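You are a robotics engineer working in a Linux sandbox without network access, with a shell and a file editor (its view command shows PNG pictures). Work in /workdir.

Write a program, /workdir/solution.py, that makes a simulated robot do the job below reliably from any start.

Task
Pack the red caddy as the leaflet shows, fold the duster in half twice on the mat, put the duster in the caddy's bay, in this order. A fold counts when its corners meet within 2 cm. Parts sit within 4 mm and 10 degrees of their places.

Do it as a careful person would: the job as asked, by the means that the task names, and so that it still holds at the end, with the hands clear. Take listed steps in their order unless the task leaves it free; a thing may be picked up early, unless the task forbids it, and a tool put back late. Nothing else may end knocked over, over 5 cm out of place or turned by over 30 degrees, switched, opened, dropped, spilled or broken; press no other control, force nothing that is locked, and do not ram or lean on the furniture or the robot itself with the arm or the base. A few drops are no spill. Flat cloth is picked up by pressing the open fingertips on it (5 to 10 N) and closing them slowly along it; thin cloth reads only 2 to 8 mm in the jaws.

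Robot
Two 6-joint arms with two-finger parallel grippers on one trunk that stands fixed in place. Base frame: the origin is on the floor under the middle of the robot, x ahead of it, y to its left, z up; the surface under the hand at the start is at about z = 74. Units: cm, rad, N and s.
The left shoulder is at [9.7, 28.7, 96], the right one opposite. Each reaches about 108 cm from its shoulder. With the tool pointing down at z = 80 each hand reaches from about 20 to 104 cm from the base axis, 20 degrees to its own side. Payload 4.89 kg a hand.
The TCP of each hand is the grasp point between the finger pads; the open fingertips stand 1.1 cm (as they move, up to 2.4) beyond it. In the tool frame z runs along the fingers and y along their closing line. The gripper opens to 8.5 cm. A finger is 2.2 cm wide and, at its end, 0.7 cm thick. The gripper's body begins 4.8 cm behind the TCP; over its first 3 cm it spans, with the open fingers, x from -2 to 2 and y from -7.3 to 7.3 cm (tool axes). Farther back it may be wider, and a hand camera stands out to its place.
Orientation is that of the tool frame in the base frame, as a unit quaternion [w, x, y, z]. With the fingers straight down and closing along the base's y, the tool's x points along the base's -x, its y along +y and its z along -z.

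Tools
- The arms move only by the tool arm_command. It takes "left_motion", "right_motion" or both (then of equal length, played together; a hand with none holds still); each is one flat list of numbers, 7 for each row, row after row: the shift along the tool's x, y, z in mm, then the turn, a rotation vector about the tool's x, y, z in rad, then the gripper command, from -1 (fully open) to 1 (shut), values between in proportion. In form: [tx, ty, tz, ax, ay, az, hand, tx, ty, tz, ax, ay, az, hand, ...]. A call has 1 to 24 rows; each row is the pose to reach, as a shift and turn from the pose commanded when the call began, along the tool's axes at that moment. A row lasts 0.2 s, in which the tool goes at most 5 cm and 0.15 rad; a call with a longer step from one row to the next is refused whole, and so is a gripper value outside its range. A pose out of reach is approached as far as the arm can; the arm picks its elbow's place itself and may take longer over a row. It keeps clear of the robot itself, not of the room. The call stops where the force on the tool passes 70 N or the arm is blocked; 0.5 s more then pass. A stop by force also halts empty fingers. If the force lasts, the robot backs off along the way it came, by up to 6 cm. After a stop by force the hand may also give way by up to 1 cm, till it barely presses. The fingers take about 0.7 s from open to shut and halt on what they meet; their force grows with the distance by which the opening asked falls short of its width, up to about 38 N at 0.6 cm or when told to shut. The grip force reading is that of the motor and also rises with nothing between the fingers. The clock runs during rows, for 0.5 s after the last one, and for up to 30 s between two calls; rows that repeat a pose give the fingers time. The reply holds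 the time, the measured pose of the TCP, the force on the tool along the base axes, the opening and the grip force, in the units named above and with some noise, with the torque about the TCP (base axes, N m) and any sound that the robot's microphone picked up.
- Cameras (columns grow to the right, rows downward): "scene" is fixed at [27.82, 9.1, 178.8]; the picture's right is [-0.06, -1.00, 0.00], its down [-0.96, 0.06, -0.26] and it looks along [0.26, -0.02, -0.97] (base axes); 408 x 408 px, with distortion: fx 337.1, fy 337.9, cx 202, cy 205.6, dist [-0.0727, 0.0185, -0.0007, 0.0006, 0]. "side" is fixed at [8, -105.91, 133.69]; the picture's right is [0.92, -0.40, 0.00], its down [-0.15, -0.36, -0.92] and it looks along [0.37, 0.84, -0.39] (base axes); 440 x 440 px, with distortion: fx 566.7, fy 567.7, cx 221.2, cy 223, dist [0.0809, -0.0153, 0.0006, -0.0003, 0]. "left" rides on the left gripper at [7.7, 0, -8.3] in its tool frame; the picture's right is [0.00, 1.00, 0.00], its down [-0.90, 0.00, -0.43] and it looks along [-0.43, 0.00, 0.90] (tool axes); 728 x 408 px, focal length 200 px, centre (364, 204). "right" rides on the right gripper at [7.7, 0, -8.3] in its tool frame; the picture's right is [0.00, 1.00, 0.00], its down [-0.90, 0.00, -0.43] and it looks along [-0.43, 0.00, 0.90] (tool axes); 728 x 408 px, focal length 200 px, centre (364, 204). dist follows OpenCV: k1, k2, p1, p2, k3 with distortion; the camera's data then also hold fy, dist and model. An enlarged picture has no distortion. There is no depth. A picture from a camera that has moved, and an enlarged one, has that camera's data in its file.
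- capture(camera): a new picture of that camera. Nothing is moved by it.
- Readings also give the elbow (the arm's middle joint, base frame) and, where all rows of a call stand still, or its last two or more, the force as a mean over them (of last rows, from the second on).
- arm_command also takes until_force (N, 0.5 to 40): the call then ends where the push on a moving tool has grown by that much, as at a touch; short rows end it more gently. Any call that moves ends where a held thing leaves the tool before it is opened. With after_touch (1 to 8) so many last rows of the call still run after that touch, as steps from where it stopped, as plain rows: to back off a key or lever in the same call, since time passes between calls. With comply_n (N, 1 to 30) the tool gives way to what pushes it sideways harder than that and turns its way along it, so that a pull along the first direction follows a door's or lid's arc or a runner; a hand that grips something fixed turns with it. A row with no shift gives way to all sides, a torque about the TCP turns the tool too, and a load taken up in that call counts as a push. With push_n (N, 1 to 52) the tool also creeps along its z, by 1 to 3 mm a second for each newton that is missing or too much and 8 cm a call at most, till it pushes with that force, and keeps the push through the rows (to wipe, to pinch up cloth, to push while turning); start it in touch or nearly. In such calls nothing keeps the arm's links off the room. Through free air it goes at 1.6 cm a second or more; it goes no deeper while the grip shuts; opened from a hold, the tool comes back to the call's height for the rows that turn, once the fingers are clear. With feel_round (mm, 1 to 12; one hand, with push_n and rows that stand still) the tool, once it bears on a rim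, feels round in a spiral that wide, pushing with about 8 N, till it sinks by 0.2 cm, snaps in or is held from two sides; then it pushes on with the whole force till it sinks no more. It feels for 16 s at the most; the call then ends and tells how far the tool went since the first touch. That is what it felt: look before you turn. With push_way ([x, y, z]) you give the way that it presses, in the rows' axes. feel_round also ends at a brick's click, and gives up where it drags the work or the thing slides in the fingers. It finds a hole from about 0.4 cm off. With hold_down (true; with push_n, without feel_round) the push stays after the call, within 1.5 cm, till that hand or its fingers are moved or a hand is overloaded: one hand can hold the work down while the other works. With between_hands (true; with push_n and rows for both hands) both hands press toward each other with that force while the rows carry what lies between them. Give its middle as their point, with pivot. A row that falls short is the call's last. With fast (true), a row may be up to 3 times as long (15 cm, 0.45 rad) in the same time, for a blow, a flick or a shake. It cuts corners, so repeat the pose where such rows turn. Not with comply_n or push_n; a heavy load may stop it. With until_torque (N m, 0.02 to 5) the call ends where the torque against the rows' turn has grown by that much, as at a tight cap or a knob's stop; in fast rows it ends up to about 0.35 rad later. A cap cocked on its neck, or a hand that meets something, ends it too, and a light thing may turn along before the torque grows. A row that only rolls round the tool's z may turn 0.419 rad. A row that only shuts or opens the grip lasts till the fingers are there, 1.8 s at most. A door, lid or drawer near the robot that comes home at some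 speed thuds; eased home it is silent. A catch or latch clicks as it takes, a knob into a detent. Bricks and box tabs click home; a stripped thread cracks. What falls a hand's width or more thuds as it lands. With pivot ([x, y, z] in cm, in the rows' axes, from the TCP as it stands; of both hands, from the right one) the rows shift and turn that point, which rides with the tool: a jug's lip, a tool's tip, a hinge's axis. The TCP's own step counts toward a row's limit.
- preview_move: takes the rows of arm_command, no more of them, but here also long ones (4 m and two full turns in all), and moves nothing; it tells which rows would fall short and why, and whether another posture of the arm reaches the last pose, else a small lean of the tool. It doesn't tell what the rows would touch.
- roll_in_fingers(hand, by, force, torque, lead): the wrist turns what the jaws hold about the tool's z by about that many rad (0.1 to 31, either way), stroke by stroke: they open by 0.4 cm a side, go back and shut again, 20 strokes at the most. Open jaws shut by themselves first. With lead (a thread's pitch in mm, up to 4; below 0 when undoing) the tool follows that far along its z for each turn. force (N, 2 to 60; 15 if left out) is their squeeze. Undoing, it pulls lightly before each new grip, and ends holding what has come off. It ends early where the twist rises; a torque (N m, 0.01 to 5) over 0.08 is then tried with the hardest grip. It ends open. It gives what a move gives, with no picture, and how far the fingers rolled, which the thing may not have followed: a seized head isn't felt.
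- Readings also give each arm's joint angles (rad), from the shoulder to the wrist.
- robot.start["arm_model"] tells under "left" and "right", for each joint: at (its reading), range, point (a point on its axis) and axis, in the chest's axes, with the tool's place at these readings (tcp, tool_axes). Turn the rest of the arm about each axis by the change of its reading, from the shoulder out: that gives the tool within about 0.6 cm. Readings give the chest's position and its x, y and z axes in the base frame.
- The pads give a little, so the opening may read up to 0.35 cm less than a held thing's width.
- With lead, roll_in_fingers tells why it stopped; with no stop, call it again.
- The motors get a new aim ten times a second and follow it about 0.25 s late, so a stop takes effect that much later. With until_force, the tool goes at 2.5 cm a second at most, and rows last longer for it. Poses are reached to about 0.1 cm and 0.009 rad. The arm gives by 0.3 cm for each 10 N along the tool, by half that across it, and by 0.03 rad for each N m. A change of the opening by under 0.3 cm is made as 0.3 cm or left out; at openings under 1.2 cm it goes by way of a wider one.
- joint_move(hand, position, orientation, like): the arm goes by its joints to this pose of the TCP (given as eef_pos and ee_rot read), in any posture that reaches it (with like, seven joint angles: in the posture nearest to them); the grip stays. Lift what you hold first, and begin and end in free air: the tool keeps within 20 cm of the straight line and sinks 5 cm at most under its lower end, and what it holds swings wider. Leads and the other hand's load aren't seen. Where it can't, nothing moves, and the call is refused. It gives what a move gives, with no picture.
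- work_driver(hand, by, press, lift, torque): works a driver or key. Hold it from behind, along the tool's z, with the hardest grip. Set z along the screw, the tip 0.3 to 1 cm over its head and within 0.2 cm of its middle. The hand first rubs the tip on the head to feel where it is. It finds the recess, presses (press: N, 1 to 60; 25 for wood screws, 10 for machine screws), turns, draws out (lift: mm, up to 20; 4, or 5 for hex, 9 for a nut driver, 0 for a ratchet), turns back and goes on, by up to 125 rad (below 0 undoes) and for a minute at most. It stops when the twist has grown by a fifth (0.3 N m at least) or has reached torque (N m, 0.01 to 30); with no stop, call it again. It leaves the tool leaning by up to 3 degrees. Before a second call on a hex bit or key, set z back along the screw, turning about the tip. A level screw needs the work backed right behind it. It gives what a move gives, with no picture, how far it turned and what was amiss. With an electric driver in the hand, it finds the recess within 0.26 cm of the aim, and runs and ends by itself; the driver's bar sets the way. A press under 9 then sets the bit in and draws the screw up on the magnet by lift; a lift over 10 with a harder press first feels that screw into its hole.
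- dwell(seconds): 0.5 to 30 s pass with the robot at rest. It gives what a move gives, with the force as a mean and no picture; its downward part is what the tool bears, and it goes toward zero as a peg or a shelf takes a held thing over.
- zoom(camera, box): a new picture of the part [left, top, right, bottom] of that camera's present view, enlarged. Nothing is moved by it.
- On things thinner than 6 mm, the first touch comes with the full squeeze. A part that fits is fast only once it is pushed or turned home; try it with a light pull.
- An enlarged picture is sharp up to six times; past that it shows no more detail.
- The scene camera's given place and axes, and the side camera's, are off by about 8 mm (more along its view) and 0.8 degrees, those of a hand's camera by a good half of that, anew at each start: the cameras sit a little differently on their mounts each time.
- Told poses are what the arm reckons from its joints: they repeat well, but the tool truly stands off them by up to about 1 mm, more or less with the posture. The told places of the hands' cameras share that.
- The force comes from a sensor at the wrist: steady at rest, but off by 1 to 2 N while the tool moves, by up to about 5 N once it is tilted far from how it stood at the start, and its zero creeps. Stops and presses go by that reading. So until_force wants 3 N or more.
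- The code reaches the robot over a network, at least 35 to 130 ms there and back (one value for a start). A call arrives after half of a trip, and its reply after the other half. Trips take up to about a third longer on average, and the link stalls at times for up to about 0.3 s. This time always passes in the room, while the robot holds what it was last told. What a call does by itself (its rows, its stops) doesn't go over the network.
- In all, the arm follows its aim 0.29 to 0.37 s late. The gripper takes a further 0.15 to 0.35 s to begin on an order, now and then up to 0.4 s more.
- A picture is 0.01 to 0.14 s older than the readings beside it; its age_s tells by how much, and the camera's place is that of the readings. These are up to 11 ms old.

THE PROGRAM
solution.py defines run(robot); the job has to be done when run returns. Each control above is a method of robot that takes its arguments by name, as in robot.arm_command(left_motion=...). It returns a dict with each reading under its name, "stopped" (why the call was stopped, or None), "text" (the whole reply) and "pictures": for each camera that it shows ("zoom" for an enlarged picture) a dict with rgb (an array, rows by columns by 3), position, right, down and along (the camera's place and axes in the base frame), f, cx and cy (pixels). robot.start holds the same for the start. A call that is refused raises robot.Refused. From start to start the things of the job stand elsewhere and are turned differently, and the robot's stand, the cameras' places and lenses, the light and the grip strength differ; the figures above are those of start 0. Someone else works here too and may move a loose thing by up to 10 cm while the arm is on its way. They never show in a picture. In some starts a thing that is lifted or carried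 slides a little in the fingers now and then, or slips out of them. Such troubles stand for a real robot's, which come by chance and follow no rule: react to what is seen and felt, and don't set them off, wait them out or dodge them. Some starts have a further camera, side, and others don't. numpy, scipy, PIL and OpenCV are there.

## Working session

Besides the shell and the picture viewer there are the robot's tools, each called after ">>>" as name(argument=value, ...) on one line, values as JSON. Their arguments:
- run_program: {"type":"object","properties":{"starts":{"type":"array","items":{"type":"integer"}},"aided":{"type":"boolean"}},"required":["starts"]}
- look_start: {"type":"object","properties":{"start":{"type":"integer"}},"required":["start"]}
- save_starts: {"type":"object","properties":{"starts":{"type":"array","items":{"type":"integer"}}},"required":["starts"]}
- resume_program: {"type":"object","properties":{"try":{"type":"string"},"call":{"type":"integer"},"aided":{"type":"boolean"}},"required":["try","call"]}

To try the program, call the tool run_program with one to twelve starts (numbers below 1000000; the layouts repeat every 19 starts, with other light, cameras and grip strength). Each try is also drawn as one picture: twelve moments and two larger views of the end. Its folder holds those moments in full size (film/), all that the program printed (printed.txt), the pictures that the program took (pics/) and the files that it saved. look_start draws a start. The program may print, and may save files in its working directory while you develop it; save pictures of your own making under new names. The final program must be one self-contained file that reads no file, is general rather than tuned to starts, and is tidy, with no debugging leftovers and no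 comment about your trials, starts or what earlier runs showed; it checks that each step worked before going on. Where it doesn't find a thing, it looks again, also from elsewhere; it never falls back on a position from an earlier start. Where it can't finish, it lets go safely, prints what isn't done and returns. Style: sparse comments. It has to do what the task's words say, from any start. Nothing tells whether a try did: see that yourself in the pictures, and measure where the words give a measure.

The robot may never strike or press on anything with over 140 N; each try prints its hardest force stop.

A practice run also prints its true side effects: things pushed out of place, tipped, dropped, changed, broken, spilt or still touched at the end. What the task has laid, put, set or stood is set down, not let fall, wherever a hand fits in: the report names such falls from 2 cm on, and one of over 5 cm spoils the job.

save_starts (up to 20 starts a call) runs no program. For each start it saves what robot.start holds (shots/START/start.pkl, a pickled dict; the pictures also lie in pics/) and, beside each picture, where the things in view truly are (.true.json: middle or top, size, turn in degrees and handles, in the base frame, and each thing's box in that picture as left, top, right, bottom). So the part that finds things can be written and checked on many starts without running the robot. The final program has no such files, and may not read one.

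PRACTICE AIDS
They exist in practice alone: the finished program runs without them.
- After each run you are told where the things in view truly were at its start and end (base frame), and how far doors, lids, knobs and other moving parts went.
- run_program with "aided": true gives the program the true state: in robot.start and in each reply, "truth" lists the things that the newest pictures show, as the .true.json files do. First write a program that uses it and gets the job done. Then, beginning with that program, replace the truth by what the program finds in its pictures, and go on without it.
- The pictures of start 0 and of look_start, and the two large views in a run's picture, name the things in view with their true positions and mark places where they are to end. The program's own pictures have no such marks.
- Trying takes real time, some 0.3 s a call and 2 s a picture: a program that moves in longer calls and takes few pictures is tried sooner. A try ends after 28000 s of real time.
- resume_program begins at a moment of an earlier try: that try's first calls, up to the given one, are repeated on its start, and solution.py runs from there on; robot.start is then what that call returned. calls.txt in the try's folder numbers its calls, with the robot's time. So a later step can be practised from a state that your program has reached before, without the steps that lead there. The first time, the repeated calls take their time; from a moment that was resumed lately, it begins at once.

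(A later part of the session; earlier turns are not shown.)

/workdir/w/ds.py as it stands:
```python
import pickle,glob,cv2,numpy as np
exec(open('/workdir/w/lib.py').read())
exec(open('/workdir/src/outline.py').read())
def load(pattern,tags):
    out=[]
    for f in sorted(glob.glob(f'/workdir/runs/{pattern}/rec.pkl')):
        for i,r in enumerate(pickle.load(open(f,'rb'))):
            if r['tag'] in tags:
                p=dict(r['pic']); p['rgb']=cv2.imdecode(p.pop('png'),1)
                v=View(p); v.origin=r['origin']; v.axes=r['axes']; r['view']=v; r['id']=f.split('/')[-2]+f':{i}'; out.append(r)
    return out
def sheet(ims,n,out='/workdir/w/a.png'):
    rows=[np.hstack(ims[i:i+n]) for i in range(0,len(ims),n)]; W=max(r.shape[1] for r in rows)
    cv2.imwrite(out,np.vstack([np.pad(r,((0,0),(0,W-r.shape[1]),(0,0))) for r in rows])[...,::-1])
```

```bash
cd /workdir; cat src/motion.py src/job.py; cat w/p.py w/build.sh
```

```text
import re
from functools import cached_property, lru_cache
from itertools import product

import numpy as np
import cv2
from scipy.ndimage import gaussian_filter1d, maximum_filter1d
from scipy.optimize import least_squares
from scipy.spatial.transform import Rotation
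from scipy.stats import theilslopes

UP = np.array([0.0, 0.0, 1.0])
FULL_OPEN = 8.5
ARM_LENGTH, WRIST_OFFSET, WRIST_LINK, WRIST_TO_TCP = 81.7, 13.4, 10.0, 24.2


def log(*words):  #DBG
    with open('log.txt', 'a') as file:  #DBG
        print(*words, file=file)  #DBG
  #DBG
  #DBG
class Failed(Exception):
    pass


def unit(v):
    v = np.asarray(v, float)
    return v / max(np.linalg.norm(v), 1e-9)


def norm(v):
    return float(np.linalg.norm(v))


def at(xy, z):
    return np.array([xy[0], xy[1], z], float)


def heading(angle):
    return np.array([np.cos(angle), np.sin(angle), 0.0])


def bearing(v):
    return float(np.arctan2(v[1], v[0]))


def wrap(angle, period=2 * np.pi):
    return (angle + period / 2) % period - period / 2


def turn(rotvec):
    return Rotation.from_rotvec(rotvec).as_matrix()


def rotvec(matrix):
    return Rotation.from_matrix(matrix).as_rotvec()


def tool_down(yaw, lean=0.0):
    """Tool axes with the fingers down; lean > 0 swings them away from the camera's side."""
    return turn(UP * yaw) @ turn([0, -lean, 0]) @ np.diag([-1.0, 1.0, -1.0])


def tip_length(opening):
    """How far the fingertips stand beyond the TCP."""
    return np.sqrt(5.715 ** 2 - (opening / 2 - 0.5) ** 2) - 3.28


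class Arm:
    def __init__(self, rig, name):
        self.rig, self.name = rig, name
        self.width = FULL_OPEN
        self.side = 1 if name == 'left' else -1
        joints = np.array(rig.reply['arm_model'][name]['point'], float)
        self.shoulder = joints[0] + rig.reply['chest position']
        self.sync()

    def read(self, key):
        return np.array(self.rig.reply[f'{self.name}_{key}'], float)

    def measured(self):
        w, x, y, z = self.read('ee_rot')
        return self.read('eef_pos'), Rotation.from_quat([x, y, z, w]).as_matrix()

    def sync(self):
        self.pos, self.rot = self.measured()

    @property
    def opening(self):
        return float(self.read('opening'))

    def radial(self, pos):
        """Bearing of the arm's plane when the wrist is over pos."""
        out = (pos - self.shoulder)[:2]
        return bearing(out) + self.side * np.arcsin(min(1, WRIST_OFFSET / norm(out)))

    def slack(self, pos, rot):
        """Reach to spare at this tool pose."""
        wrist = pos - WRIST_TO_TCP * rot[:, 2]
        across = heading(self.radial(wrist) + np.pi / 2)
        span = wrist - WRIST_LINK * unit(np.cross(rot[:, 2], across)) - self.shoulder
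        return ARM_LENGTH - norm(span - across * (span @ across))

    def within_reach(self, pos, rot, spare=2.0):
        pos = np.array(pos, float)
        for _ in range(80):
            if self.slack(pos, rot) >= spare:
                break
            pos -= at(unit((pos - self.shoulder)[:2]), 0)
        return pos

    def roll(self, pos, rot):
        """Turn of the wrist's last joint from its middle."""
        wrist = pos - WRIST_TO_TCP * rot[:, 2]
        link = unit(np.cross(rot[:, 2], heading(self.radial(wrist) + np.pi / 2)))
        return float(np.arctan2(link @ rot[:, 1], -link @ rot[:, 0]))

    def leaning(self, tip, rot, spare=2.0, most=1.2):
        """The pose that holds the shut fingertips at `tip`, leaned outward as far as the reach asks."""
        axis = heading(self.radial(tip) - np.pi / 2)
        for lean in np.arange(0, most, 0.04):
            leaned = turn(axis * lean) @ rot
            pos = tip - leaned[:, 2] * tip_length(0)
            if self.slack(pos, leaned) >= spare:
                break
        return dict(pos=pos, rot=leaned)

    def hull(self, pos, rot):
        """Balls (x, y, z, radius) that cover the hand, its camera, the wrist and the forearm."""
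        x, y, z = rot.T
        wrist = pos - WRIST_TO_TCP * z
        across = heading(self.radial(wrist) + np.pi / 2)
        knee = wrist - WRIST_LINK * unit(np.cross(z, across))
        cuff = knee + self.side * WRIST_OFFSET * across
        span = cuff - self.shoulder
        rise = np.sqrt(max(41 ** 2 - span @ span / 4, 0))
        elbow = self.shoulder + span * 0.52 + rise * unit(np.cross(span, across))
        rods = [(pos + 1.5 * z, pos - 4 * z, 2.0), (pos - 7 * z - 3.5 * y, pos - 7 * z + 3.5 * y, 2.7),
                (pos - 9 * z, wrist - 2 * z, 4.4), (pos + 7.7 * x - 9.5 * z, pos + 4 * x - 13 * z, 2.7),
                (wrist, knee, 4.5), (knee, cuff, 5.5), (cuff, elbow, 5.5)]
        return np.array([[*(a + (b - a) * t), radius] for a, b, radius in rods
                         for t in np.linspace(0, 1, int(norm(b - a) / radius) + 2)])

    def rows(self, poses):
        out = []
        for pos, rot, width in poses:
            out += [*(10 * self.rot.T @ (pos - self.pos)), *rotvec(self.rot.T @ rot),
                    np.clip(1 - 2 * width / FULL_OPEN, -1, 1)]
        return [round(float(v), 5) for v in out]

    def line(self, pos=None, rot=None, width=None, step=4.5, count=None, start=None):
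        p0, r0, w0 = start or (self.pos, self.rot, self.width)
        p1 = p0 if pos is None else np.asarray(pos, float)
        r1 = r0 if rot is None else rot
        w1 = w0 if width is None else width
        roll = 0.0
        if norm(rotvec(r0.T @ r1)) > 1.5:
            roll = self.roll(p1, r1) - self.roll(p0, r0)
        swing = rotvec(r0.T @ r1 @ turn(-UP * roll))
        count = max(count or 1, int(np.ceil(max(norm(p1 - p0) / step, (norm(swing) + abs(roll)) / 0.145))))
        return [(p0 + (p1 - p0) * t, r0 @ turn(swing * t) @ turn(UP * roll * t), w0 + (w1 - w0) * t)
                for t in np.arange(1, count + 1) / count]

    def play(self, poses, **options):
        return self.rig.play({self: poses}, **options)

    def path(self, *legs):
        poses = []
        for leg in legs:
            poses += self.line(**leg, start=poses[-1] if poses else None)
        return poses

    def follow(self, *legs, **options):
        return self.play(self.path(*legs), **options)

    def move(self, pos=None, rot=None, width=None, step=4.5, count=None, hold=0, **options):
        poses = self.line(pos, rot, width, step, count)
        return self.play(poses + poses[-1:] * hold, **options)


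class Rig:
    def __init__(self, robot):
        self.robot = robot
        self.reply = robot.start
        self.left, self.right = Arm(self, 'left'), Arm(self, 'right')
        self.soft_work = False

    def clearance(self, left, right):
        a, b = self.left.hull(*left[:2]), self.right.hull(*right[:2])
        return float((np.linalg.norm(a[:, None, :3] - b[:, :3], axis=2) - a[:, None, 3] - b[:, 3]).min())

    def in_step(self, legs):
        """Poses for several arms that pass each of their legs at the same time."""
        plans = {arm: [] for arm in legs}
        for stage in zip(*legs.values()):
            starts = [poses[-1] if poses else None for poses in plans.values()]
            count = max(len(arm.line(**leg, start=start)) for arm, leg, start in zip(legs, stage, starts))
            for arm, leg, start in zip(legs, stage, starts):
                plans[arm] += arm.line(**{**leg, 'count': count}, start=start)
        return plans

    def together(self, legs, **options):
        return self.play(self.in_step(legs), **options)

    def play(self, plans, **options):
        length = max(map(len, plans.values()))
        plans = {arm: poses + poses[-1:] * (length - len(poses)) for arm, poses in plans.items()}
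        while any(plans.values()):
            chunk = {arm: poses[:24] for arm, poses in plans.items()}
            motions = {f'{arm.name}_motion': arm.rows(poses) for arm, poses in chunk.items()}
            self.reply = self.robot.arm_command(**motions, **options)
            stopped = self.reply['stopped']
            if stopped and 'until_force' not in options and self.soft_work:  #DBG
                log('   STOP', stopped[:90])  #DBG
            let_go = self.soft_work and re.search(r'row (\d+).*held thing left', stopped or '')
            if let_go:
                rest = {arm: poses[int(let_go[1]) - 1:] for arm, poses in plans.items()}
                for arm in chunk:
                    arm.sync()
                back = self.in_step({arm: [dict(zip(('pos', 'rot', 'width'), poses[0]))] for arm, poses in rest.items()})
                plans = {arm: back[arm] + poses[1:] for arm, poses in rest.items()}
                continue
            plans = {arm: poses[24:] for arm, poses in plans.items()}
            for arm, poses in chunk.items():
                arm.pos, arm.rot, arm.width = poses[-1]
                if norm(arm.read('eef_pos') - arm.pos) > 0.8 and norm(arm.read('contact_force')) < 10:
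                    stopped = stopped or 'short of its aim'
            if stopped or 'push_n' in options:
                for arm in chunk:
                    arm.sync()
            if stopped:
                return stopped
        return None


class Job:
    def __init__(self, robot):
        self.rig = Rig(robot)
        self.scene, self.hand_camera = Camera(self.rig, 'scene'), Camera(self.rig, 'right', self.rig.right)
        self.caddy = self.mat = None
        self.packer = Packer(self)

    def stand_aside(self, arm):
        high = arm.within_reach(at(arm.pos, max(arm.pos[2], 104)), arm.rot)
        arm.follow(dict(pos=at(arm.pos + 0.3 * (high - arm.pos), max(arm.pos[2], 92))), dict(pos=high),
                   dict(pos=[36, arm.side * 60, 106], rot=tool_down(0)))

    def sightings(self):
        """Pictures of the table, the cheapest first."""
        if self.caddy is not None:
            self.packer.look_from_above(self.caddy, 28)
        yield self.hand_camera.whole()
        yield self.scene.whole()
        self.stand_aside(self.rig.right)
        yield self.scene.whole()
        for spot in ((55, -30), (75, -30), (60, 0)):
            self.rig.right.move([*spot, 108], tool_down(0), hold=1)
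            yield self.hand_camera.whole()

    def find_caddy(self):
        for view in self.sightings():
            caddy = spot_caddy(view)
            if caddy is None:
                continue
            self.packer.look_from_above(caddy, 28, caddy[2])
            caddy = spot_caddy(self.hand_camera.whole())
            if caddy is not None:
                return self.packer.caddy_is_at(caddy)
        raise Failed('the caddy was not found')

    def follow_caddy(self):
        if not self.packer.track_caddy(self.scene.close_up(self.packer.foam(3))):
            self.find_caddy()
            self.stand_aside(self.rig.right)

    def find_mat(self):
        for aside in (28, 0, -28):
            self.packer.look_from_above(place(self.caddy, (0, aside)), 32, width=0.0)
            self.mat = spot_mat(self.hand_camera.whole(), self.caddy)
            if self.mat is not None:
                return
        raise Failed('the mat was not found')

    def pack_caddy(self):
        self.find_caddy()
        home = self.caddy
        self.packer.slide_caddy(self.packer.nearest_workplace())
        self.packer.calibrate()
        self.find_mat()
        log('mat', self.mat, 'home', home)  #DBG
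        self.packer.pack_all()
        self.packer.slide_caddy(home)

    def true_scene_camera(self):
        """Makes the scene camera agree with the hand's camera on where the mat lies."""
        for _ in range(3):
            self.stand_aside(self.rig.right)
            fix = calibrate_on_mat(self.scene.close_up(place(self.mat, block((0, 0), (22, 24), TABLE, TABLE + 2))).picture, self.mat)
            log('PACKED', self.rig.reply['clock'], 'FIX', self.hand_camera.fix.round(3).tolist(), fix)  #DBG
            if fix is not None and norm(fix / FIX_SPREAD) < 7:
                self.scene.fix = fix
                return
            self.find_mat()
        raise Failed('the scene camera does not show the mat')

    def stow_duster(self):
        self.true_scene_camera()
        Duster(self).fold_and_stow()

    def withdraw(self):
        """Sets down whatever a hand still holds and takes both hands away."""
        if self.packer.grip:
            self.packer.set_down()
        for arm in (self.rig.left, self.rig.right):
            if arm.width == 0 and arm.opening > EMPTY:
                arm.move(at(arm.pos, TABLE + 6), step=1, until_force=4)
                arm.move(width=3.0)
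            self.stand_aside(arm)

    def truth(self):  #DBG
        return {t['name']: t for t in self.rig.reply.get('truth', [])}  #DBG

    def note(self, tag, part):  #DBG
        t = self.truth().get(part.name)  #DBG
        log(part.name[:8], tag, 't', self.rig.reply['clock'], 'w', self.rig.right.opening, f'lean {tilt(self.rig.right.rot):.2f}', part.pos.round(2), *([(t['centre'] - part.pos).round(2), t['yaw'], t['tilt']] if t else []))  #DBG


def run(robot):
    job = Job(robot)
    steps = [('packing the caddy', job.pack_caddy), ('folding the duster and putting it in the bay', job.stow_duster)]
    try:
        job.stand_aside(job.rig.left)
        while steps:
            steps[0][1]()
            del steps[0]
    except (Failed, robot.Refused) as trouble:
        print(f'Not done: {"; ".join(name for name, _ in steps)} ({trouble}).')
    job.withdraw()
PATIENCE=1100
Job.variant=None
_run=run
def run(robot):
    k=layout_of(robot); Job.variant=(((np.pi/2,6.0,4.8),(0.0,6.0,5.2)),((np.pi/2,4.6,4.2),(np.pi/2,6.0,4.8)))[k%2]; log('VARIANT',Job.variant); _run(robot)
cd /workdir; cat src/motion.py src/view.py src/edges.py src/things.py src/mat.py src/pack.py src/outline.py src/cloth.py src/fold.py src/job.py "$@" > solution.py; python -c "import solution"
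```

```bash
cd /workdir; ls runs | grep '^122'; cat runs/122_start99/log.txt | cut -c1-220 | tail -70; cat src/outline.py
```

```text
122_start101
122_start102
122_start104
122_start107
122_start108
122_start110
122_start113
122_start95
122_start96
122_start97
122_start98
122_start99
   taut 32.3 way -1 [0.25, 0.28]
round 3 area 311 t 347.6 [[49.9, -10.0, 74.8], [75.6, -16.6, 74.6], [73.8, -32.3, 74.6], [72.7, -8.9, 74.6]] 0.42 [8.2, 15.8, 22.8, 23.4, 26.5, 32.7]
  triangle
   slid 5.2 t 362.8 [[49.9, -10.1, 74.1], [75.7, -16.6, 74.6], [72.3, -31.0, 75.5], [75.7, -4.7, 74.6]] 0.52 [11.9, 14.8, 26.4, 26.5, 26.6, 30.7]
   pinch left 3.2 w 0.15 [(3, [-0.1, 0.0, 0.1])]
   pinch right 3.2 w 0.28 [(2, [3.1, 1.0, 0.2])]
   taut 24.7 way 1 [0.15, 0.28]
round 4 area 553 t 402.9 [[55.2, -14.7, 74.7], [79.3, -22.7, 75.0], [85.9, -15.4, 76.6], [71.5, 5.6, 74.6]] 0.72 [10.0, 25.4, 25.5, 26.0, 29.4, 30.8]
  edge
   pinch left 3.2 w 0.15 [(3, [0.8, -0.1, 0.3])]
   pinch right 3.2 w 0.19 [(0, [0.3, -0.0, 0.1])]
   taut 23.8 way -1 [0.15, 0.19]
round 5 area 642 t 456.3 [[67.5, -35.1, 74.1], [82.8, -15.3, 74.9], [69.2, 2.8, 74.6], [50.0, -15.6, 74.6]] 0.85 [22.6, 25.0, 26.2, 26.6, 32.8, 37.9]
   sides [19.3 28.3 28.9 26.8] gaps [0.8 0.9 2.1 1. ] 0.9 skew 8.6
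  edge
   pinch right 3.2 w 0.12 [(1, [0.0, -0.0, -0.4])]
   pinch right 3.4 w 0.19 [(1, [-1.7, -0.7, 0.0])]
   pinch left 3.2 w 0.12 [(2, [-0.3, 0.0, -0.1])]
   pinch left 3.4 w 0.25 [(2, [2.4, 0.1, -0.6])]
   taut 32.7 way 1 [0.25, 0.0]
   LOST
round 6 area 348 t 525.5 [[62.5, -1.9, 74.6], [72.6, -11.4, 74.6], [71.5, -29.1, 79.1], [59.0, -16.7, 75.5]] 0.46 [13.9, 14.6, 15.2, 18.0, 18.3, 29.0]
  kite
   pinch left 4.2 w 0.4 [(0, [0.4, -0.0, 0.1])]
   pinch right 4.2 w 0.31 [(2, [-1.6, -0.1, -3.0])]
   taut 32.4 way -1 [0.4, 0.31]
round 7 area 315 t 573.7 [[50.9, -11.2, 74.7], [75.2, -11.3, 74.6], [72.6, -31.9, 78.4], [70.9, -15.8, 74.9]] 0.43 [6.2, 16.6, 20.5, 21.1, 24.3, 30.2]
  triangle
   slid 5.0 t 587.3 [[52.7, -9.5, 74.6], [78.4, -7.4, 74.6], [79.1, -32.9, 78.9], [71.0, -15.4, 74.6]] 0.54 [10.9, 19.2, 19.8, 25.8, 25.9, 35.5]
   pinch right 3.2 w 0.19 [(1, [0.2, -0.0, -0.0])]
   STOP stopped in row 2 (left hand): the held thing left the tool; the commanded pose is now the 
   pinch left 3.2 w 0.0 [(0, [-1.0, 1.0, 2.8])]
   pinch left 4.2 w 0.19 [(0, [2.0, 0.0, -0.8])]
   taut 23.4 way 1 [0.19, 0.19]
round 8 area 633 t 636.2 [[70.9, 6.1, 75.4], [88.8, -12.3, 74.6], [69.9, -30.9, 76.0], [56.5, -10.3, 75.4]] 0.82 [21.8, 24.6, 25.7, 26.6, 32.4, 37.0]
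  edge
   pinch right 3.2 w 0.19 [(2, [-0.5, -0.0, -0.8])]
   pinch left 3.2 w 0.25 [(3, [-0.1, -0.1, -0.8])]
   taut 23.5 way -1 [0.25, 0.19]
round 9 area 719 t 680.7 [[65.8, 3.9, 74.7], [84.1, -15.0, 74.6], [67.2, -34.5, 76.2], [49.1, -16.6, 75.0]] 0.94 [25.5, 25.9, 26.3, 26.4, 35.0, 38.5]
   sides [26.9 27.2 26.9 26.5] gaps [0.  1.6 0.4 1. ] 0.2 skew 0.9
  iron 0.9 1.0
round 9 area 379 t 709.3 [[65.8, 3.9, 74.6], [85.4, -15.0, 74.6], [67.6, -34.7, 74.6], [48.4, -16.7, 74.9]] 0.95 [26.3, 26.6, 27.0, 27.2, 37.0, 38.6]
  kite
   pinch left 4.2 w 0.25 [(0, [1.9, -0.1, 0.2])]
   pinch right 4.2 w 0.25 []
   taut 32.7 way 1 [0.25, 0.25]
round 10 area 389 t 752.8 [[63.1, 4.3, 75.3], [63.7, -19.3, 75.5], [87.7, -24.4, 74.6], [69.2, -19.7, 75.8]] 0.52 [5.5, 19.1, 23.6, 24.6, 24.8, 37.8]
  triangle
   slid 0.5 t 766.5 [[62.1, 3.6, 74.4], [63.3, -19.8, 75.3], [89.0, -23.6, 74.6], [65.4, -22.2, 74.6]] 0.51 [3.3, 23.4, 23.6, 26.0, 26.0, 38.3]
   pinch right 3.2 w 0.19 [(1, [0.2, 0.0, -0.6]), (3, [3.2, 1.1, -0.2])]
   pinch left 3.2 w 0.0 [(0, [-1.1, -1.9, 2.7])]
   pinch left 4.2 w 0.19 [(0, [2.6, -0.3, 0.3])]
   taut 21.2 way -1 [0.25, 0.19]
round 11 area 383 t 819.6 [[49.3, -17.5, 74.3], [67.0, -32.9, 75.4], [86.6, -15.7, 74.6], [69.3, -34.6, 75.1]] 0.52 [2.9, 23.5, 25.6, 26.1, 26.3, 37.3]
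  triangle
   slid 2.6 t 832.7 [[49.0, -21.4, 74.2], [66.9, -33.3, 74.6], [86.7, -17.5, 75.4], [70.0, -37.5, 74.4]] 0.59 [5.2, 21.5, 25.3, 26.1, 26.5, 37.9]
   pinch right 3.2 w 0.28 [(1, [2.3, 3.0, 1.6]), (3, [0.1, -0.8, 0.5])]
   pinch left 3.2 w 0.0 [(2, [-0.8, 1.4, 3.3])]
   pinch left 4.2 w 0.37 [(2, [1.3, 0.6, 1.3])]
   taut 22.6 way 1 [0.25, 0.28]
round 12 area 614 t 887.9 [[71.5, -28.1, 75.0], [56.3, -7.3, 74.6], [71.9, 5.7, 74.6], [89.6, -12.4, 74.8]] 0.8 [20.3, 24.0, 25.3, 25.8, 33.7, 33.8]
  edge
   pinch right 3.2 w 0.15 [(0, [0.0, -0.0, -0.8])]
   pinch left 3.2 w 0.19 [(1, [-1.2, -0.1, -0.0])]
   taut 24.4 way -1 [0.19, 0.15]
round 13 area 721 t 927.1 [[67.3, -34.9, 76.0], [49.1, -16.9, 74.1], [65.1, 3.1, 75.2], [84.0, -15.2, 75.0]] 0.94 [25.6, 25.7, 25.8, 26.3, 35.0, 38.1]
   sides [27.6 26.6 26.6 27.2] gaps [0.3 0.9 0.7 1.7] 0.2 skew 1.0
  iron 0.8 1.7
round 13 area 380 t 956.2 [[67.6, -35.1, 74.1], [48.9, -17.1, 74.1], [65.0, 3.2, 74.6], [84.5, -14.8, 74.8]] 0.95 [25.9, 26.0, 26.4, 26.5, 35.7, 38.4]


DUSTER_SIDE, CLOTH_LEVEL = 27.8, TABLE + MAT_TOP


def yellow(rgb):
    hsv = cv2.cvtColor(cv2.GaussianBlur(rgb, (0, 0), 0.8), cv2.COLOR_RGB2HSV)
    return ((hsv[..., 0] > 16) & (hsv[..., 0] < 38) & (hsv[..., 1] > 70)).astype(np.uint8)


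def flat(angle):
    return heading(angle)[:2]


def leftward(way):
    return np.array([-way[1], way[0]])


class Spot:
    """A point on the duster's edge, with the bearing from it into the cloth."""

    def __init__(self, point, inward):
        self.point, self.inward = np.array(point, float), float(inward)

    def pinches(self, ways):
        """Middle, bearing of the closing line and opening for each way to pinch here."""
        return [(self.point + inset * flat(self.inward), self.inward + angle, width) for angle, width, inset in ways]


class Outline:
    """The duster's silhouette, counter-clockwise in even steps."""
    STEP = 0.25

    def __init__(self, points, view=None):
        self.view = view
        area = cv2.contourArea(points.astype(np.float32), oriented=True)
        points = gaussian_filter1d(points if area > 0 else points[::-1], 1.0, axis=0, mode='wrap')
        closed = np.vstack([points, points[:1]])
        run = np.r_[0, np.linalg.norm(np.diff(closed, axis=0), axis=1).cumsum()]
        steps = np.arange(0, run[-1], self.STEP)
        self.points = np.stack([np.interp(steps, run, closed[:, i]) for i in (0, 1)], 1)
        moments = cv2.moments(self.points.astype(np.float32))
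        self.area, self.centre = abs(area), np.array([moments['m10'], moments['m01']]) / moments['m00']

    def point(self, k, onward=0.0):
        return self.points[(k + np.round(np.divide(onward, self.STEP)).astype(int)) % len(self.points)]

    def nearest(self, point):
        return int(np.linalg.norm(self.points - point, axis=1).argmin())

    def corner(self, k, span=4.0):
        """Inner angle and inward bisector at point k."""
        ahead, behind = self.point(k, span) - self.point(k, 0.5), self.point(k, -span) - self.point(k, -0.5)
        first = np.arctan2(ahead[..., 1], ahead[..., 0])
        angle = (np.arctan2(behind[..., 1], behind[..., 0]) - first) % (2 * np.pi)
        return angle, first + angle / 2

    def spot(self, k, span=3.0):
        return Spot(self.point(k), self.corner(k, span)[1])

    def tips(self, bluntest=2.6):
        index = np.arange(len(self.points))
        bulge = np.linalg.norm(self.points - (self.point(index, 2.0) + self.point(index, -2.0)) / 2, axis=1)
        bulge[self.corner(index, 2.0)[0] > np.pi] = 0
        peaks = index[(bulge == maximum_filter1d(bulge, 21, mode='wrap')) & (bulge > 0)]
        return [k for k in peaks if self.corner(k)[0] < bluntest]

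    def straight(self, k, way, tolerance=0.8):
        """How far the outline runs straight on from point k."""
        for length in np.arange(3, 45, 0.5):
            run = self.point(k, way * np.arange(1, length, 0.5)) - self.point(k, way * 1.0)
            if np.abs(run @ leftward(unit(run[-1]))).max() > tolerance:
                break
        return length - 1

    def ends(self):
        """The two points that lie farthest apart."""
        first = self.nearest(self.points[np.linalg.norm(self.points - self.centre, axis=1).argmax()])
        second = int(np.linalg.norm(self.points - self.points[first], axis=1).argmax())
        return int(np.linalg.norm(self.points - self.points[second], axis=1).argmax()), second

    def apex(self):
        """The point farthest from the line between the ends."""
        first, second = (self.point(k) for k in self.ends())
        return int(np.abs((self.points - first) @ leftward(unit(second - first))).argmax())

    def quadrangle(self, yaw):
        """Corners of the quadrangle that fits the straight parts, seen along yaw: far left, near left, near right, far right."""
        centre, _, angle = cv2.minAreaRect(self.points.astype(np.float32))
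        pose = np.array([*centre, yaw + wrap(np.radians(angle) - yaw, np.pi / 2)])
        points = local(pose, self.points)
        half, lines = np.abs(points).max(0), []
        for axis, sign in ((0, 1), (1, 1), (0, -1), (1, -1)):
            on = points[(sign * points[:, axis] > 0.3 * half[axis]) & (np.abs(points[:, 1 - axis]) < 0.7 * half[1 - axis])]
            slope, offset = theilslopes(on[:, axis], on[:, 1 - axis], method='joint')[:2] if len(on) > 4 else (0, sign * half[axis])
            lines.append([*np.roll([1, -slope], axis), offset])
        pairs = np.stack([lines, np.roll(lines, -1, 0)], 1)
        return place(pose, np.linalg.solve(pairs[..., :2], pairs[..., 2:])[..., 0])

    def frame(self, yaw):
        """Middle of that quadrangle and its directions ahead and to the left."""
        q = self.quadrangle(yaw)
        return q.mean(0), unit(q[0] + q[3] - q[1] - q[2]), unit(q[0] + q[1] - q[2] - q[3])

    def leaves(self, origin, way):
        """Where a ray from inside leaves the silhouette."""
        offset = self.points - origin
        return self.points[(np.abs(offset @ leftward(way)) + 100 * (offset @ way < 0)).argmin()]


def top_layer_inset(view, start, end, level):
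    """Along the side from start to end (cloth on its left): how far the top layer's edge lies inside the silhouette, near start, midway and near end."""
    along, pitch = unit(end - start), 0.06
    share, depth = np.linspace(0.08, 0.92, int(norm(end - start) / 0.15)), np.arange(-3, 8, pitch)
    points = start + share[:, None, None] * (end - start) + depth[:, None] * leftward(along)
    pixels = view.project(np.insert(points, 2, level, axis=-1))
    cloth = sample(yellow(view.rgb), pixels) > 0
    light = gaussian_filter1d(sample(view.rgb[..., :2].astype(np.float32).mean(2), pixels), 2.0, axis=0)
    rise = gaussian_filter1d(light, 1.5, axis=1, order=1) - gaussian_filter1d(light, 6.0, axis=1, order=1)
    rim = depth[cloth.argmax(1)]
    inside = cloth & (depth > rim[:, None] + 0.3)
    strength = np.clip(rise / (1.5 * np.median(np.abs(rise[cloth & (depth > rim[:, None] + 1.5)]))), -3, 3) * inside
    lines = np.array(list(product(np.arange(-1, 6, 0.08), np.arange(-4, 4.1, 0.2), (0, 0.2, 0.4, 0.6))))
    shape = np.stack([np.ones_like(share), share - 0.5, (2 * share - 1) ** 2])
    columns = np.clip(np.round((lines @ shape - depth[0]) / pitch).astype(int), 0, len(depth) - 1)
    scores = strength[np.arange(len(share)), columns].mean(1)
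    clear = scores > max(1.35, 0.7 * scores.max())
    if not clear.any():
        return np.zeros(3)
    innermost = clear & (lines[:, 0] > lines[clear, 0].max() - 0.3)
    inset = lines[np.where(innermost, scores, 0).argmax()] @ shape - rim
    return np.array([np.median(part) for part in np.array_split(inset, 5)[::2]])
```

```bash
cd /workdir; tail -60 runs/122_start99/calls.txt | cut -c1-260; head -5 runs/122_start99/calls.txt | cut -c1-400
```

```text
436 841.0 s arm_command
437 844.8 s arm_command
438 846.1 s arm_command
439 848.1 s arm_command
440 849.5 s arm_command
441 850.6 s arm_command
442 854.7 s arm_command
443 855.6 s arm_command
444 857.7 s arm_command
445 864.0 s arm_command
446 865.1 s arm_command
447 870.6 s arm_command
448 871.8 s arm_command
449 872.9 s arm_command
450 873.8 s arm_command
451 877.1 s arm_command
452 882.0 s arm_command
453 884.5 s arm_command
454 887.9 s arm_command
455 888.0 s zoom
456 890.7 s arm_command
457 892.0 s arm_command
458 894.0 s arm_command
459 895.9 s arm_command
460 896.9 s arm_command
461 900.3 s arm_command
462 902.4 s arm_command
463 904.4 s arm_command
464 905.9 s arm_command
465 907.0 s arm_command
466 910.9 s arm_command
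467 912.1 s arm_command
468 912.9 s arm_command
469 917.0 s arm_command
470 921.9 s arm_command
471 924.0 s arm_command
472 927.1 s arm_command
473 927.1 s zoom
474 930.1 s arm_command
475 931.9 s arm_command
476 933.3 s arm_command
477 934.4 s arm_command
478 937.3 s arm_command
479 940.4 s arm_command
480 942.3 s arm_command
481 943.6 s arm_command
482 944.9 s arm_command
483 948.2 s arm_command
484 949.2 s arm_command
485 950.1 s arm_command
486 951.0 s arm_command
487 951.9 s arm_command
488 952.7 s arm_command
489 953.6 s arm_command
490 954.5 s arm_command
491 955.4 s arm_command
492 956.2 s arm_command
493 956.3 s zoom
494 957.2 s arm_command
495 961.8 s arm_command
1 3.5 s arm_command
2 3.5 s capture
3 6.2 s arm_command
4 6.3 s capture
5 10.2 s arm_command
```

```bash
cd /workdir; cat w/feat.py | head -40; python3 w/feat.py 2>&1 | tail -50; cat src/dbg.py
```

```text
exec(open('w/ds.py').read())
rows=[]
for pat in ('113_*','117_*','118_*','119_*','120_*','121_*','122_*'):
  last=None
  for r in load(pat,['packet']):
    o=Outline(r['outline'])
    if not 170<o.area<212 or r['c'] is None or not r['names'] or (last is not None and np.abs(r['c']-last).max()<0.15): continue
    last=r['c']; way=r['way']; bay=outside(local(r['caddy'],o.centre),CADDY_SIZE)<0
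    q=o.quadrangle(bearing(way)); level=(74.3 if bay else 74.5)+0.7
    hem,end=top_layer_inset(r['view'],q[1],q[2],level),top_layer_inset(r['view'],q[2],q[3],level)
    _,w,on=o.frame(bearing(way)); P=np.stack([(o.points-o.centre)@w,(o.points-o.centre)@on],1)
    sf=np.ptp(P[P[:,1]<-2,0]); sn=np.ptp(P[P[:,0]<-2,1]); near=P[np.linalg.norm(o.points-q[2],axis=1)<6]; notch=np.linalg.norm(near-near.min(0),axis=1).min()
    c=r['c']; ix={v:k for k,v in r['names'].items()}; C=np.stack([(c[:,:2]-o.centre)@w,(c[:,:2]-o.centre)@on],1)-near.min(0)
    D=np.linalg.norm(c[:,None]-c,axis=2); D2=np.linalg.norm(c[:,None,:2]-c[:,:2],axis=2)
    gf,gn=max(0,1.25*hem[2]-0.25*hem[0]),max(0,1.25*end[0]-0.25*end[2]); ex=np.sqrt(np.prod(cv2.minAreaRect(o.points.astype(np.float32))[1]))-13.9
    rows.append((D.max(),f"{r['id']:12s} {'BAY' if bay else '   '} T{D.max():.1f}/{D2.max():.1f} A{o.area:.0f} g {gf:.1f} {gn:.1f} ex {ex:.2f} sf {sf:.1f} sn {sn:.1f} notch {notch:.1f} | "+' '.join(f"{n}({C[ix[n],0]:.1f},{C[ix[n],1]:.1f})" for n in ('Ta','Ba','Bb','Tb'))))
for r in sorted(rows): print(r[1])
117_start80:15 BAY T1.5/1.4 A183 g 0.3 1.5 ex 0.24 sf 14.0 sn 14.3 notch 0.6 | Ta(0.2,0.8) Ba(0.1,0.3) Bb(0.4,-0.2) Tb(0.3,1.2)
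122_start110:29     T1.6/1.6 A197 g 0.5 0.0 ex 0.48 sf 14.1 sn 14.4 notch 0.4 | Ta(1.0,1.9) Ba(0.3,0.7) Bb(0.3,0.5) Tb(0.8,0.9)
122_start110:28     T1.8/1.6 A200 g 1.3 1.3 ex 0.62 sf 14.0 sn 15.0 notch 0.4 | Ta(0.9,1.9) Ba(0.4,0.7) Bb(0.3,0.5) Tb(1.6,1.5)
122_start97:29     T1.9/1.9 A191 g 0.0 1.4 ex 0.53 sf 14.2 sn 14.6 notch 0.4 | Ta(1.8,1.5) Ba(0.3,0.3) Bb(1.0,0.5) Tb(0.8,1.5)
122_start102:20 BAY T2.0/1.9 A188 g 1.1 1.5 ex 0.64 sf 14.8 sn 14.3 notch 0.4 | Ta(1.2,1.3) Ba(1.0,-0.1) Bb(-0.2,0.0) Tb(1.2,1.1)
120_start84:2     T2.0/1.7 A189 g 0.8 1.3 ex 0.39 sf 14.1 sn 14.5 notch 0.5 | Ta(0.6,2.1) Ba(0.4,0.7) Bb(0.5,0.4) Tb(0.9,1.6)
122_start110:30 BAY T2.0/2.0 A177 g 0.5 1.8 ex -0.04 sf 14.0 sn 12.9 notch 0.2 | Ta(0.6,1.9) Ba(0.3,0.3) Bb(0.3,-0.1) Tb(0.8,1.6)
122_start102:18     T2.1/2.1 A195 g 1.3 0.0 ex 0.71 sf 13.5 sn 15.0 notch 0.3 | Ta(2.1,0.8) Ba(1.5,0.1) Bb(0.1,0.2) Tb(1.3,1.5)
117_start80:13     T2.1/1.8 A201 g 0.0 0.0 ex 0.63 sf 13.9 sn 15.1 notch 0.8 | Ta(0.8,2.1) Ba(0.7,0.8) Bb(0.8,0.5) Tb(0.1,2.1)
122_start98:26     T2.2/2.2 A196 g 1.1 0.5 ex 0.62 sf 14.7 sn 14.3 notch 0.4 | Ta(1.7,1.6) Ba(-0.0,0.3) Bb(1.5,0.9) Tb(1.2,0.7)
121_start84:3     T2.2/1.6 A198 g 1.8 0.0 ex 0.55 sf 14.5 sn 14.4 notch 1.2 | Ta(0.8,2.0) Ba(0.9,1.4) Bb(1.5,0.9) Tb(2.1,1.0)
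122_start113:12     T2.2/2.2 A198 g 0.0 1.1 ex 0.74 sf 14.1 sn 15.2 notch 1.4 | Ta(1.0,3.2) Ba(-0.2,1.5) Bb(1.9,1.2) Tb(0.0,1.9)
122_start113:13 BAY T2.2/2.1 A188 g 0.0 1.4 ex 0.18 sf 14.0 sn 14.3 notch 0.7 | Ta(1.3,1.8) Ba(-0.1,0.8) Bb(1.6,0.4) Tb(0.0,1.8)
122_start98:11     T2.2/2.1 A187 g 1.2 1.6 ex 0.19 sf 13.3 sn 14.7 notch 0.6 | Ta(1.5,1.8) Ba(0.7,0.2) Bb(0.2,0.5) Tb(1.2,2.3)
117_start86:18     T2.3/2.0 A200 g 1.1 1.6 ex 0.92 sf 14.6 sn 15.1 notch 1.2 | Ta(2.1,1.7) Ba(0.1,1.3) Bb(1.9,0.5) Tb(1.2,1.4)
122_start98:28 BAY T2.3/2.3 A189 g 2.1 0.3 ex 0.83 sf 15.1 sn 14.4 notch 0.2 | Ta(1.7,1.6) Ba(-0.0,0.1) Bb(1.5,0.8) Tb(1.9,0.2)
117_start84:25     T2.3/2.2 A194 g 1.5 1.4 ex 0.70 sf 13.8 sn 14.9 notch 1.2 | Ta(1.8,1.0) Ba(1.3,0.7) Bb(-0.1,2.0) Tb(1.2,2.3)
122_start104:25 BAY T2.3/2.0 A184 g 1.0 1.3 ex -0.04 sf 13.9 sn 13.6 notch 0.3 | Ta(0.2,0.1) Ba(0.1,-0.0) Bb(2.0,0.4) Tb(1.3,0.8)
122_start113:11     T2.3/2.3 A200 g 0.0 1.4 ex 0.90 sf 14.5 sn 15.2 notch 0.9 | Ta(1.0,2.5) Ba(-0.0,1.0) Bb(1.6,0.3) Tb(0.5,1.9)
117_start84:12     T2.4/2.4 A192 g 2.0 1.9 ex 0.50 sf 14.0 sn 14.7 notch 0.5 | Ta(1.0,1.6) Ba(0.2,1.7) Bb(0.4,1.2) Tb(2.0,3.0)
117_start86:17     T2.5/2.2 A202 g 1.3 1.6 ex 1.00 sf 14.7 sn 15.1 notch 1.0 | Ta(2.0,1.5) Ba(0.1,1.0) Bb(2.2,0.5) Tb(1.6,1.7)
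122_start110:27     T2.5/2.3 A198 g 2.1 1.1 ex 0.66 sf 14.6 sn 14.6 notch 0.8 | Ta(0.0,1.5) Ba(0.7,0.7) Bb(0.9,0.5) Tb(2.3,1.4)
122_start113:10     T2.5/2.5 A201 g 0.0 2.1 ex 0.66 sf 14.4 sn 14.7 notch 0.3 | Ta(0.8,1.8) Ba(0.1,0.6) Bb(1.5,0.4) Tb(0.6,2.8)
122_start108:24 BAY T2.5/2.1 A181 g 2.6 1.2 ex 0.58 sf 14.1 sn 14.3 notch 0.5 | Ta(1.4,1.8) Ba(1.3,-0.1) Bb(0.2,0.1) Tb(2.3,0.3)
120_start84:3     T2.6/2.5 A191 g 2.6 1.9 ex 0.80 sf 15.1 sn 14.2 notch 0.9 | Ta(0.0,0.9) Ba(1.1,0.8) Bb(1.9,0.4) Tb(2.2,2.0)
121_start84:4     T2.6/1.7 A191 g 1.1 0.0 ex 0.45 sf 13.6 sn 14.5 notch 0.7 | Ta(0.5,2.1) Ba(1.0,0.5) Bb(0.9,0.9) Tb(1.5,1.2)
122_start97:28     T2.7/2.3 A200 g 1.5 1.9 ex 0.69 sf 14.2 sn 14.9 notch 0.5 | Ta(1.6,1.3) Ba(0.4,0.5) Bb(1.9,1.6) Tb(1.9,2.3)
117_start86:16     T2.8/2.6 A201 g 1.7 0.0 ex 1.08 sf 15.0 sn 15.0 notch 0.9 | Ta(1.8,1.5) Ba(0.1,1.0) Bb(2.6,0.4) Tb(2.1,1.6)
121_start84:5     T2.8/1.4 A177 g 1.8 0.0 ex 0.51 sf 13.5 sn 14.5 notch 0.6 | Ta(1.1,2.1) Ba(0.3,1.9) Bb(0.9,1.1) Tb(1.3,2.4)
117_start84:14     T2.8/2.8 A192 g 1.6 0.0 ex 0.80 sf 14.7 sn 14.9 notch 0.3 | Ta(2.2,1.9) Ba(0.8,1.3) Bb(-0.0,0.7) Tb(1.8,2.9)
121_start84:2     T2.9/2.7 A204 g 3.2 0.0 ex 1.00 sf 15.3 sn 14.5 notch 0.6 | Ta(0.2,1.2) Ba(0.7,0.9) Bb(1.7,0.6) Tb(2.9,0.9)
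117_start84:13     T2.9/2.9 A189 g 1.7 0.0 ex 0.63 sf 14.0 sn 15.0 notch 0.2 | Ta(1.5,1.9) Ba(0.1,1.3) Bb(-0.0,0.6) Tb(1.6,3.0)
122_start98:25     T3.0/2.9 A209 g 3.0 0.8 ex 1.21 sf 15.5 sn 14.6 notch 0.4 | Ta(1.6,1.7) Ba(-0.1,0.4) Bb(1.7,1.1) Tb(2.8,0.9)
122_start98:12     T3.0/3.0 A194 g 0.0 1.5 ex 0.58 sf 13.5 sn 15.2 notch 0.6 | Ta(2.2,2.7) Ba(1.4,0.9) Bb(0.3,0.4) Tb(0.7,2.0)
117_start77:25     T3.0/2.6 A193 g 0.0 0.0 ex 0.81 sf 15.4 sn 14.3 notch 1.1 | Ta(2.7,3.3) Ba(2.0,0.8) Bb(1.3,1.3) Tb(1.1,1.5)
122_start97:31 BAY T3.0/2.9 A197 g 0.0 2.8 ex 0.67 sf 14.4 sn 14.7 notch 0.4 | Ta(2.2,0.4) Ba(0.3,0.2) Bb(1.2,0.9) Tb(0.3,2.7)
117_start76:28     T3.1/3.1 A198 g 0.8 0.0 ex 1.26 sf 15.2 sn 15.1 notch 0.9 | Ta(2.7,1.3) Ba(0.8,0.1) Bb(0.7,3.2) Tb(1.6,2.8)
122_start104:23     T3.3/3.0 A199 g 3.2 2.3 ex 0.43 sf 13.9 sn 14.7 notch 0.3 | Ta(0.4,1.1) Ba(0.2,0.3) Bb(2.1,1.0) Tb(3.1,1.1)
122_start107:29     T3.5/3.5 A191 g 2.1 1.6 ex 0.24 sf 14.0 sn 14.1 notch 0.3 | Ta(2.6,0.6) Ba(0.9,0.3) Bb(0.0,0.2) Tb(3.2,1.8)
122_start107:32 BAY T3.6/3.5 A195 g 5.4 1.0 ex 0.72 sf 14.9 sn 14.4 notch 0.3 | Ta(2.1,0.8) Ba(1.2,0.3) Bb(-0.1,0.0) Tb(2.7,2.2)
120_start84:4     T3.7/3.7 A198 g 2.2 3.9 ex 1.31 sf 14.9 sn 15.8 notch 1.1 | Ta(-0.0,1.4) Ba(1.1,1.1) Bb(2.4,0.3) Tb(1.5,3.8)
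122_start98:13     T3.7/3.7 A198 g 0.0 1.6 ex 0.90 sf 13.5 sn 15.8 notch 0.6 | Ta(2.1,3.5) Ba(1.5,1.2) Bb(0.3,0.3) Tb(0.7,1.9)
113_start64:20     T3.7/3.5 A198 g 0.8 0.6 ex 0.68 sf 14.8 sn 14.5 notch 0.4 | Ta(0.4,1.0) Ba(0.4,0.4) Bb(1.4,0.5) Tb(3.2,2.3)
122_start107:30     T3.8/3.8 A197 g 1.7 0.0 ex 0.61 sf 14.3 sn 14.3 notch 0.2 | Ta(3.6,1.4) Ba(1.9,0.9) Bb(-0.0,0.1) Tb(2.8,1.4)
122_start108:22     T4.6/4.4 A189 g 0.0 0.0 ex 0.92 sf 14.4 sn 15.0 notch 0.8 | Ta(1.6,3.2) Ba(1.4,0.8) Bb(0.3,1.0) Tb(4.4,0.2)
113_start64:19     T4.9/4.7 A200 g 2.3 0.8 ex 0.80 sf 15.0 sn 14.5 notch 0.5 | Ta(0.3,1.1) Ba(0.2,0.6) Bb(1.8,0.6) Tb(4.4,2.4)
113_start66:20     T4.9/4.9 A211 g 0.0 3.5 ex 1.46 sf 14.9 sn 15.9 notch 1.9 | Ta(2.4,1.6) Ba(2.1,0.5) Bb(-0.1,3.0) Tb(0.5,5.0)
122_start107:11     T6.0/6.0 A207 g 0.0 4.3 ex 1.50 sf 14.0 sn 17.0 notch 1.9 | Ta(0.7,3.8) Ba(1.8,0.2) Bb(3.9,0.1) Tb(0.1,4.3)
122_start101:21 BAY T7.2/7.1 A211 g 0.0 4.1 ex 2.10 sf 15.3 sn 16.0 notch 2.7 | Ta(0.7,4.0) Ba(4.2,0.9) Bb(2.1,1.6) Tb(-0.1,6.1)
122_start96:24 BAY T7.6/7.6 A198 g 0.0 1.4 ex 2.22 sf 14.9 sn 17.2 notch 3.9 | Ta(0.4,4.4) Ba(5.4,-0.1) Bb(4.4,0.3) Tb(1.1,6.3)


import pickle
def _truth(s): return {t['name']: t for t in s.rig.reply.get('truth', [])}
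def _corners(s):
    d=_truth(s).get('duster'); return np.array(d['own_corners'],float) if d else None
def _spread(s):
    c=_corners(s)
    if c is None: return None
    return np.sort(np.linalg.norm(c[:,None]-c,axis=2)[np.triu_indices(4,1)]).round(1).tolist()
def _show(s,tag):
    d=_truth(s).get('duster') or {}
    c=_corners(s); f=getattr(s,'frame',None)
    if c is None or f is None: return log(tag,'t',s.rig.reply['clock'],d.get('own_corners'),d.get('lies_open'),_spread(s))
    o,a,b,names=f
    log(tag,f"t{s.rig.reply['clock']:.0f}",' '.join(f"{names[i]}({(c[i,:2]-o)@a:.1f},{(c[i,:2]-o)@b:.1f},{c[i,2]-74.5:.1f})" for i in sorted(range(4),key=lambda i:names[i])),_spread(s)[-1] if _spread(s)[-1]<12 else _spread(s)[:2])
def _rel(s,a):
    c=_corners(s)
    if c is None: return ''
    d=c-(a.read('eef_pos')+a.rot[:,2]*2.4)
    return [(i,(a.rot.T@d[i]).round(1).tolist()) for i in range(4) if norm(d[i])<5]
REC=[]
def _keep(s,tag,view,**more):
    pic={k:v for k,v in view.picture.items() if k!='rgb'}
    pic['png']=cv2.imencode('.png',view.rgb)[1]
    REC.append(dict(tag=tag,pic=pic,origin=view.origin,axes=view.axes,c=_corners(s),t=s.rig.reply['clock'],mat=s.mat,caddy=s.caddy,**more))
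    pickle.dump(REC,open('rec.pkl','wb'))
Job.corners,Job.spread,Job.show,Job.rel,Job.keep=_corners,_spread,_show,_rel,_keep
def from_truth(robot):
    job=Job(robot); job.scene.whole(); T=_truth(job)
    job.mat=np.r_[T['mat']['top'][:2],np.radians(T['mat']['yaw']+90)]
    c=T['breakdown caddy']; job.caddy=np.r_[c['centre'][:2],np.radians(c['yaw']+90)]
    for a in (job.rig.left,job.rig.right): a.width=a.opening
    return job

def name_corners(job,way):
    """T/B by height within each pair; a = leading end in fold 2."""
    c=job.corners(); on=np.array([-way[1],way[0]]); order=np.argsort(c[:,:2]@on); names={}
    for end,pair in (('b',order[:2]),('a',order[2:])):
        lo,hi=sorted(pair,key=lambda i:c[i,2]); names[lo]='B'+end; names[hi]='T'+end
    return names
def strip_setup(robot,flipb=False):
    job=from_truth(robot); d=Duster(job); job.side=Camera(job.rig,'side'); job.lcam=Camera(job.rig,'left',job.rig.left)
    d.park()
    v=job.scene.close_up(place(job.mat,block((0,0),(22,22),74,76))); job.scene.fix=calibrate_on_mat([v.picture],job.mat)
    way=heading(job.mat[2]+0.75*np.pi)[:2]; on=np.array([-way[1],way[0]])
    names=name_corners(job,way)
    if flipb: names={i:{'Tb':'Bb','Bb':'Tb'}.get(n,n) for i,n in names.items()}
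    job.ix={n:i for i,n in names.items()}
    job.frame=(job.mat[:2],-on,-way,names); job.show('start')
    return job,d,d.outline(View(v.picture,job.scene.fix)),way,on
def stack_setup(robot,names={0:'Bb',1:'Tb',2:'Ta',3:'Ba'}):
    job=from_truth(robot); d=Duster(job); job.side=Camera(job.rig,'side')
    v=job.scene.close_up(place(job.mat,block((0,0),(22,22),74,76))); job.scene.fix=calibrate_on_mat([v.picture],job.mat)
    way=heading(job.mat[2]+0.75*np.pi)[:2]; on=np.array([-way[1],way[0]])
    job.ix={n:i for i,n in names.items()}
    job.frame=(job.mat[:2],-on,-way,names); job.show('start')
    return job,d,d.outline(View(v.picture,job.scene.fix)),way,on
def _name_corners(job,d,o):
    c=job.corners(); job.names=job.frame=None
    if c is None: return log('FLAT')
    l=local(np.r_[o.centre,d.site[2]],c); s=[norm(c[i,:2]-c[(i+1)%4,:2]) for i in range(4)]
    names={i:('T' if l[i,0]>0 else 'B')+('b' if l[i,1]>0 else 'a') for i in range(4)}
    if len(set(names.values()))<4: names=dict(enumerate(('Ta','Tb','Ba','Bb')))
    log('FLAT',list(names.values()),np.round(s,1),'diag %.1f %.1f'%(norm(c[0,:2]-c[2,:2]),norm(c[1,:2]-c[3,:2])),'z',(c[:,2]-74.6).round(1),'t',job.rig.reply['clock'])
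    job.names=names; job.frame=(d.site[:2],-d.second_way,-d.first_way,names)
Job.name_corners=_name_corners; Job.names=None
Job.frame=None; Job.until=1e9
```

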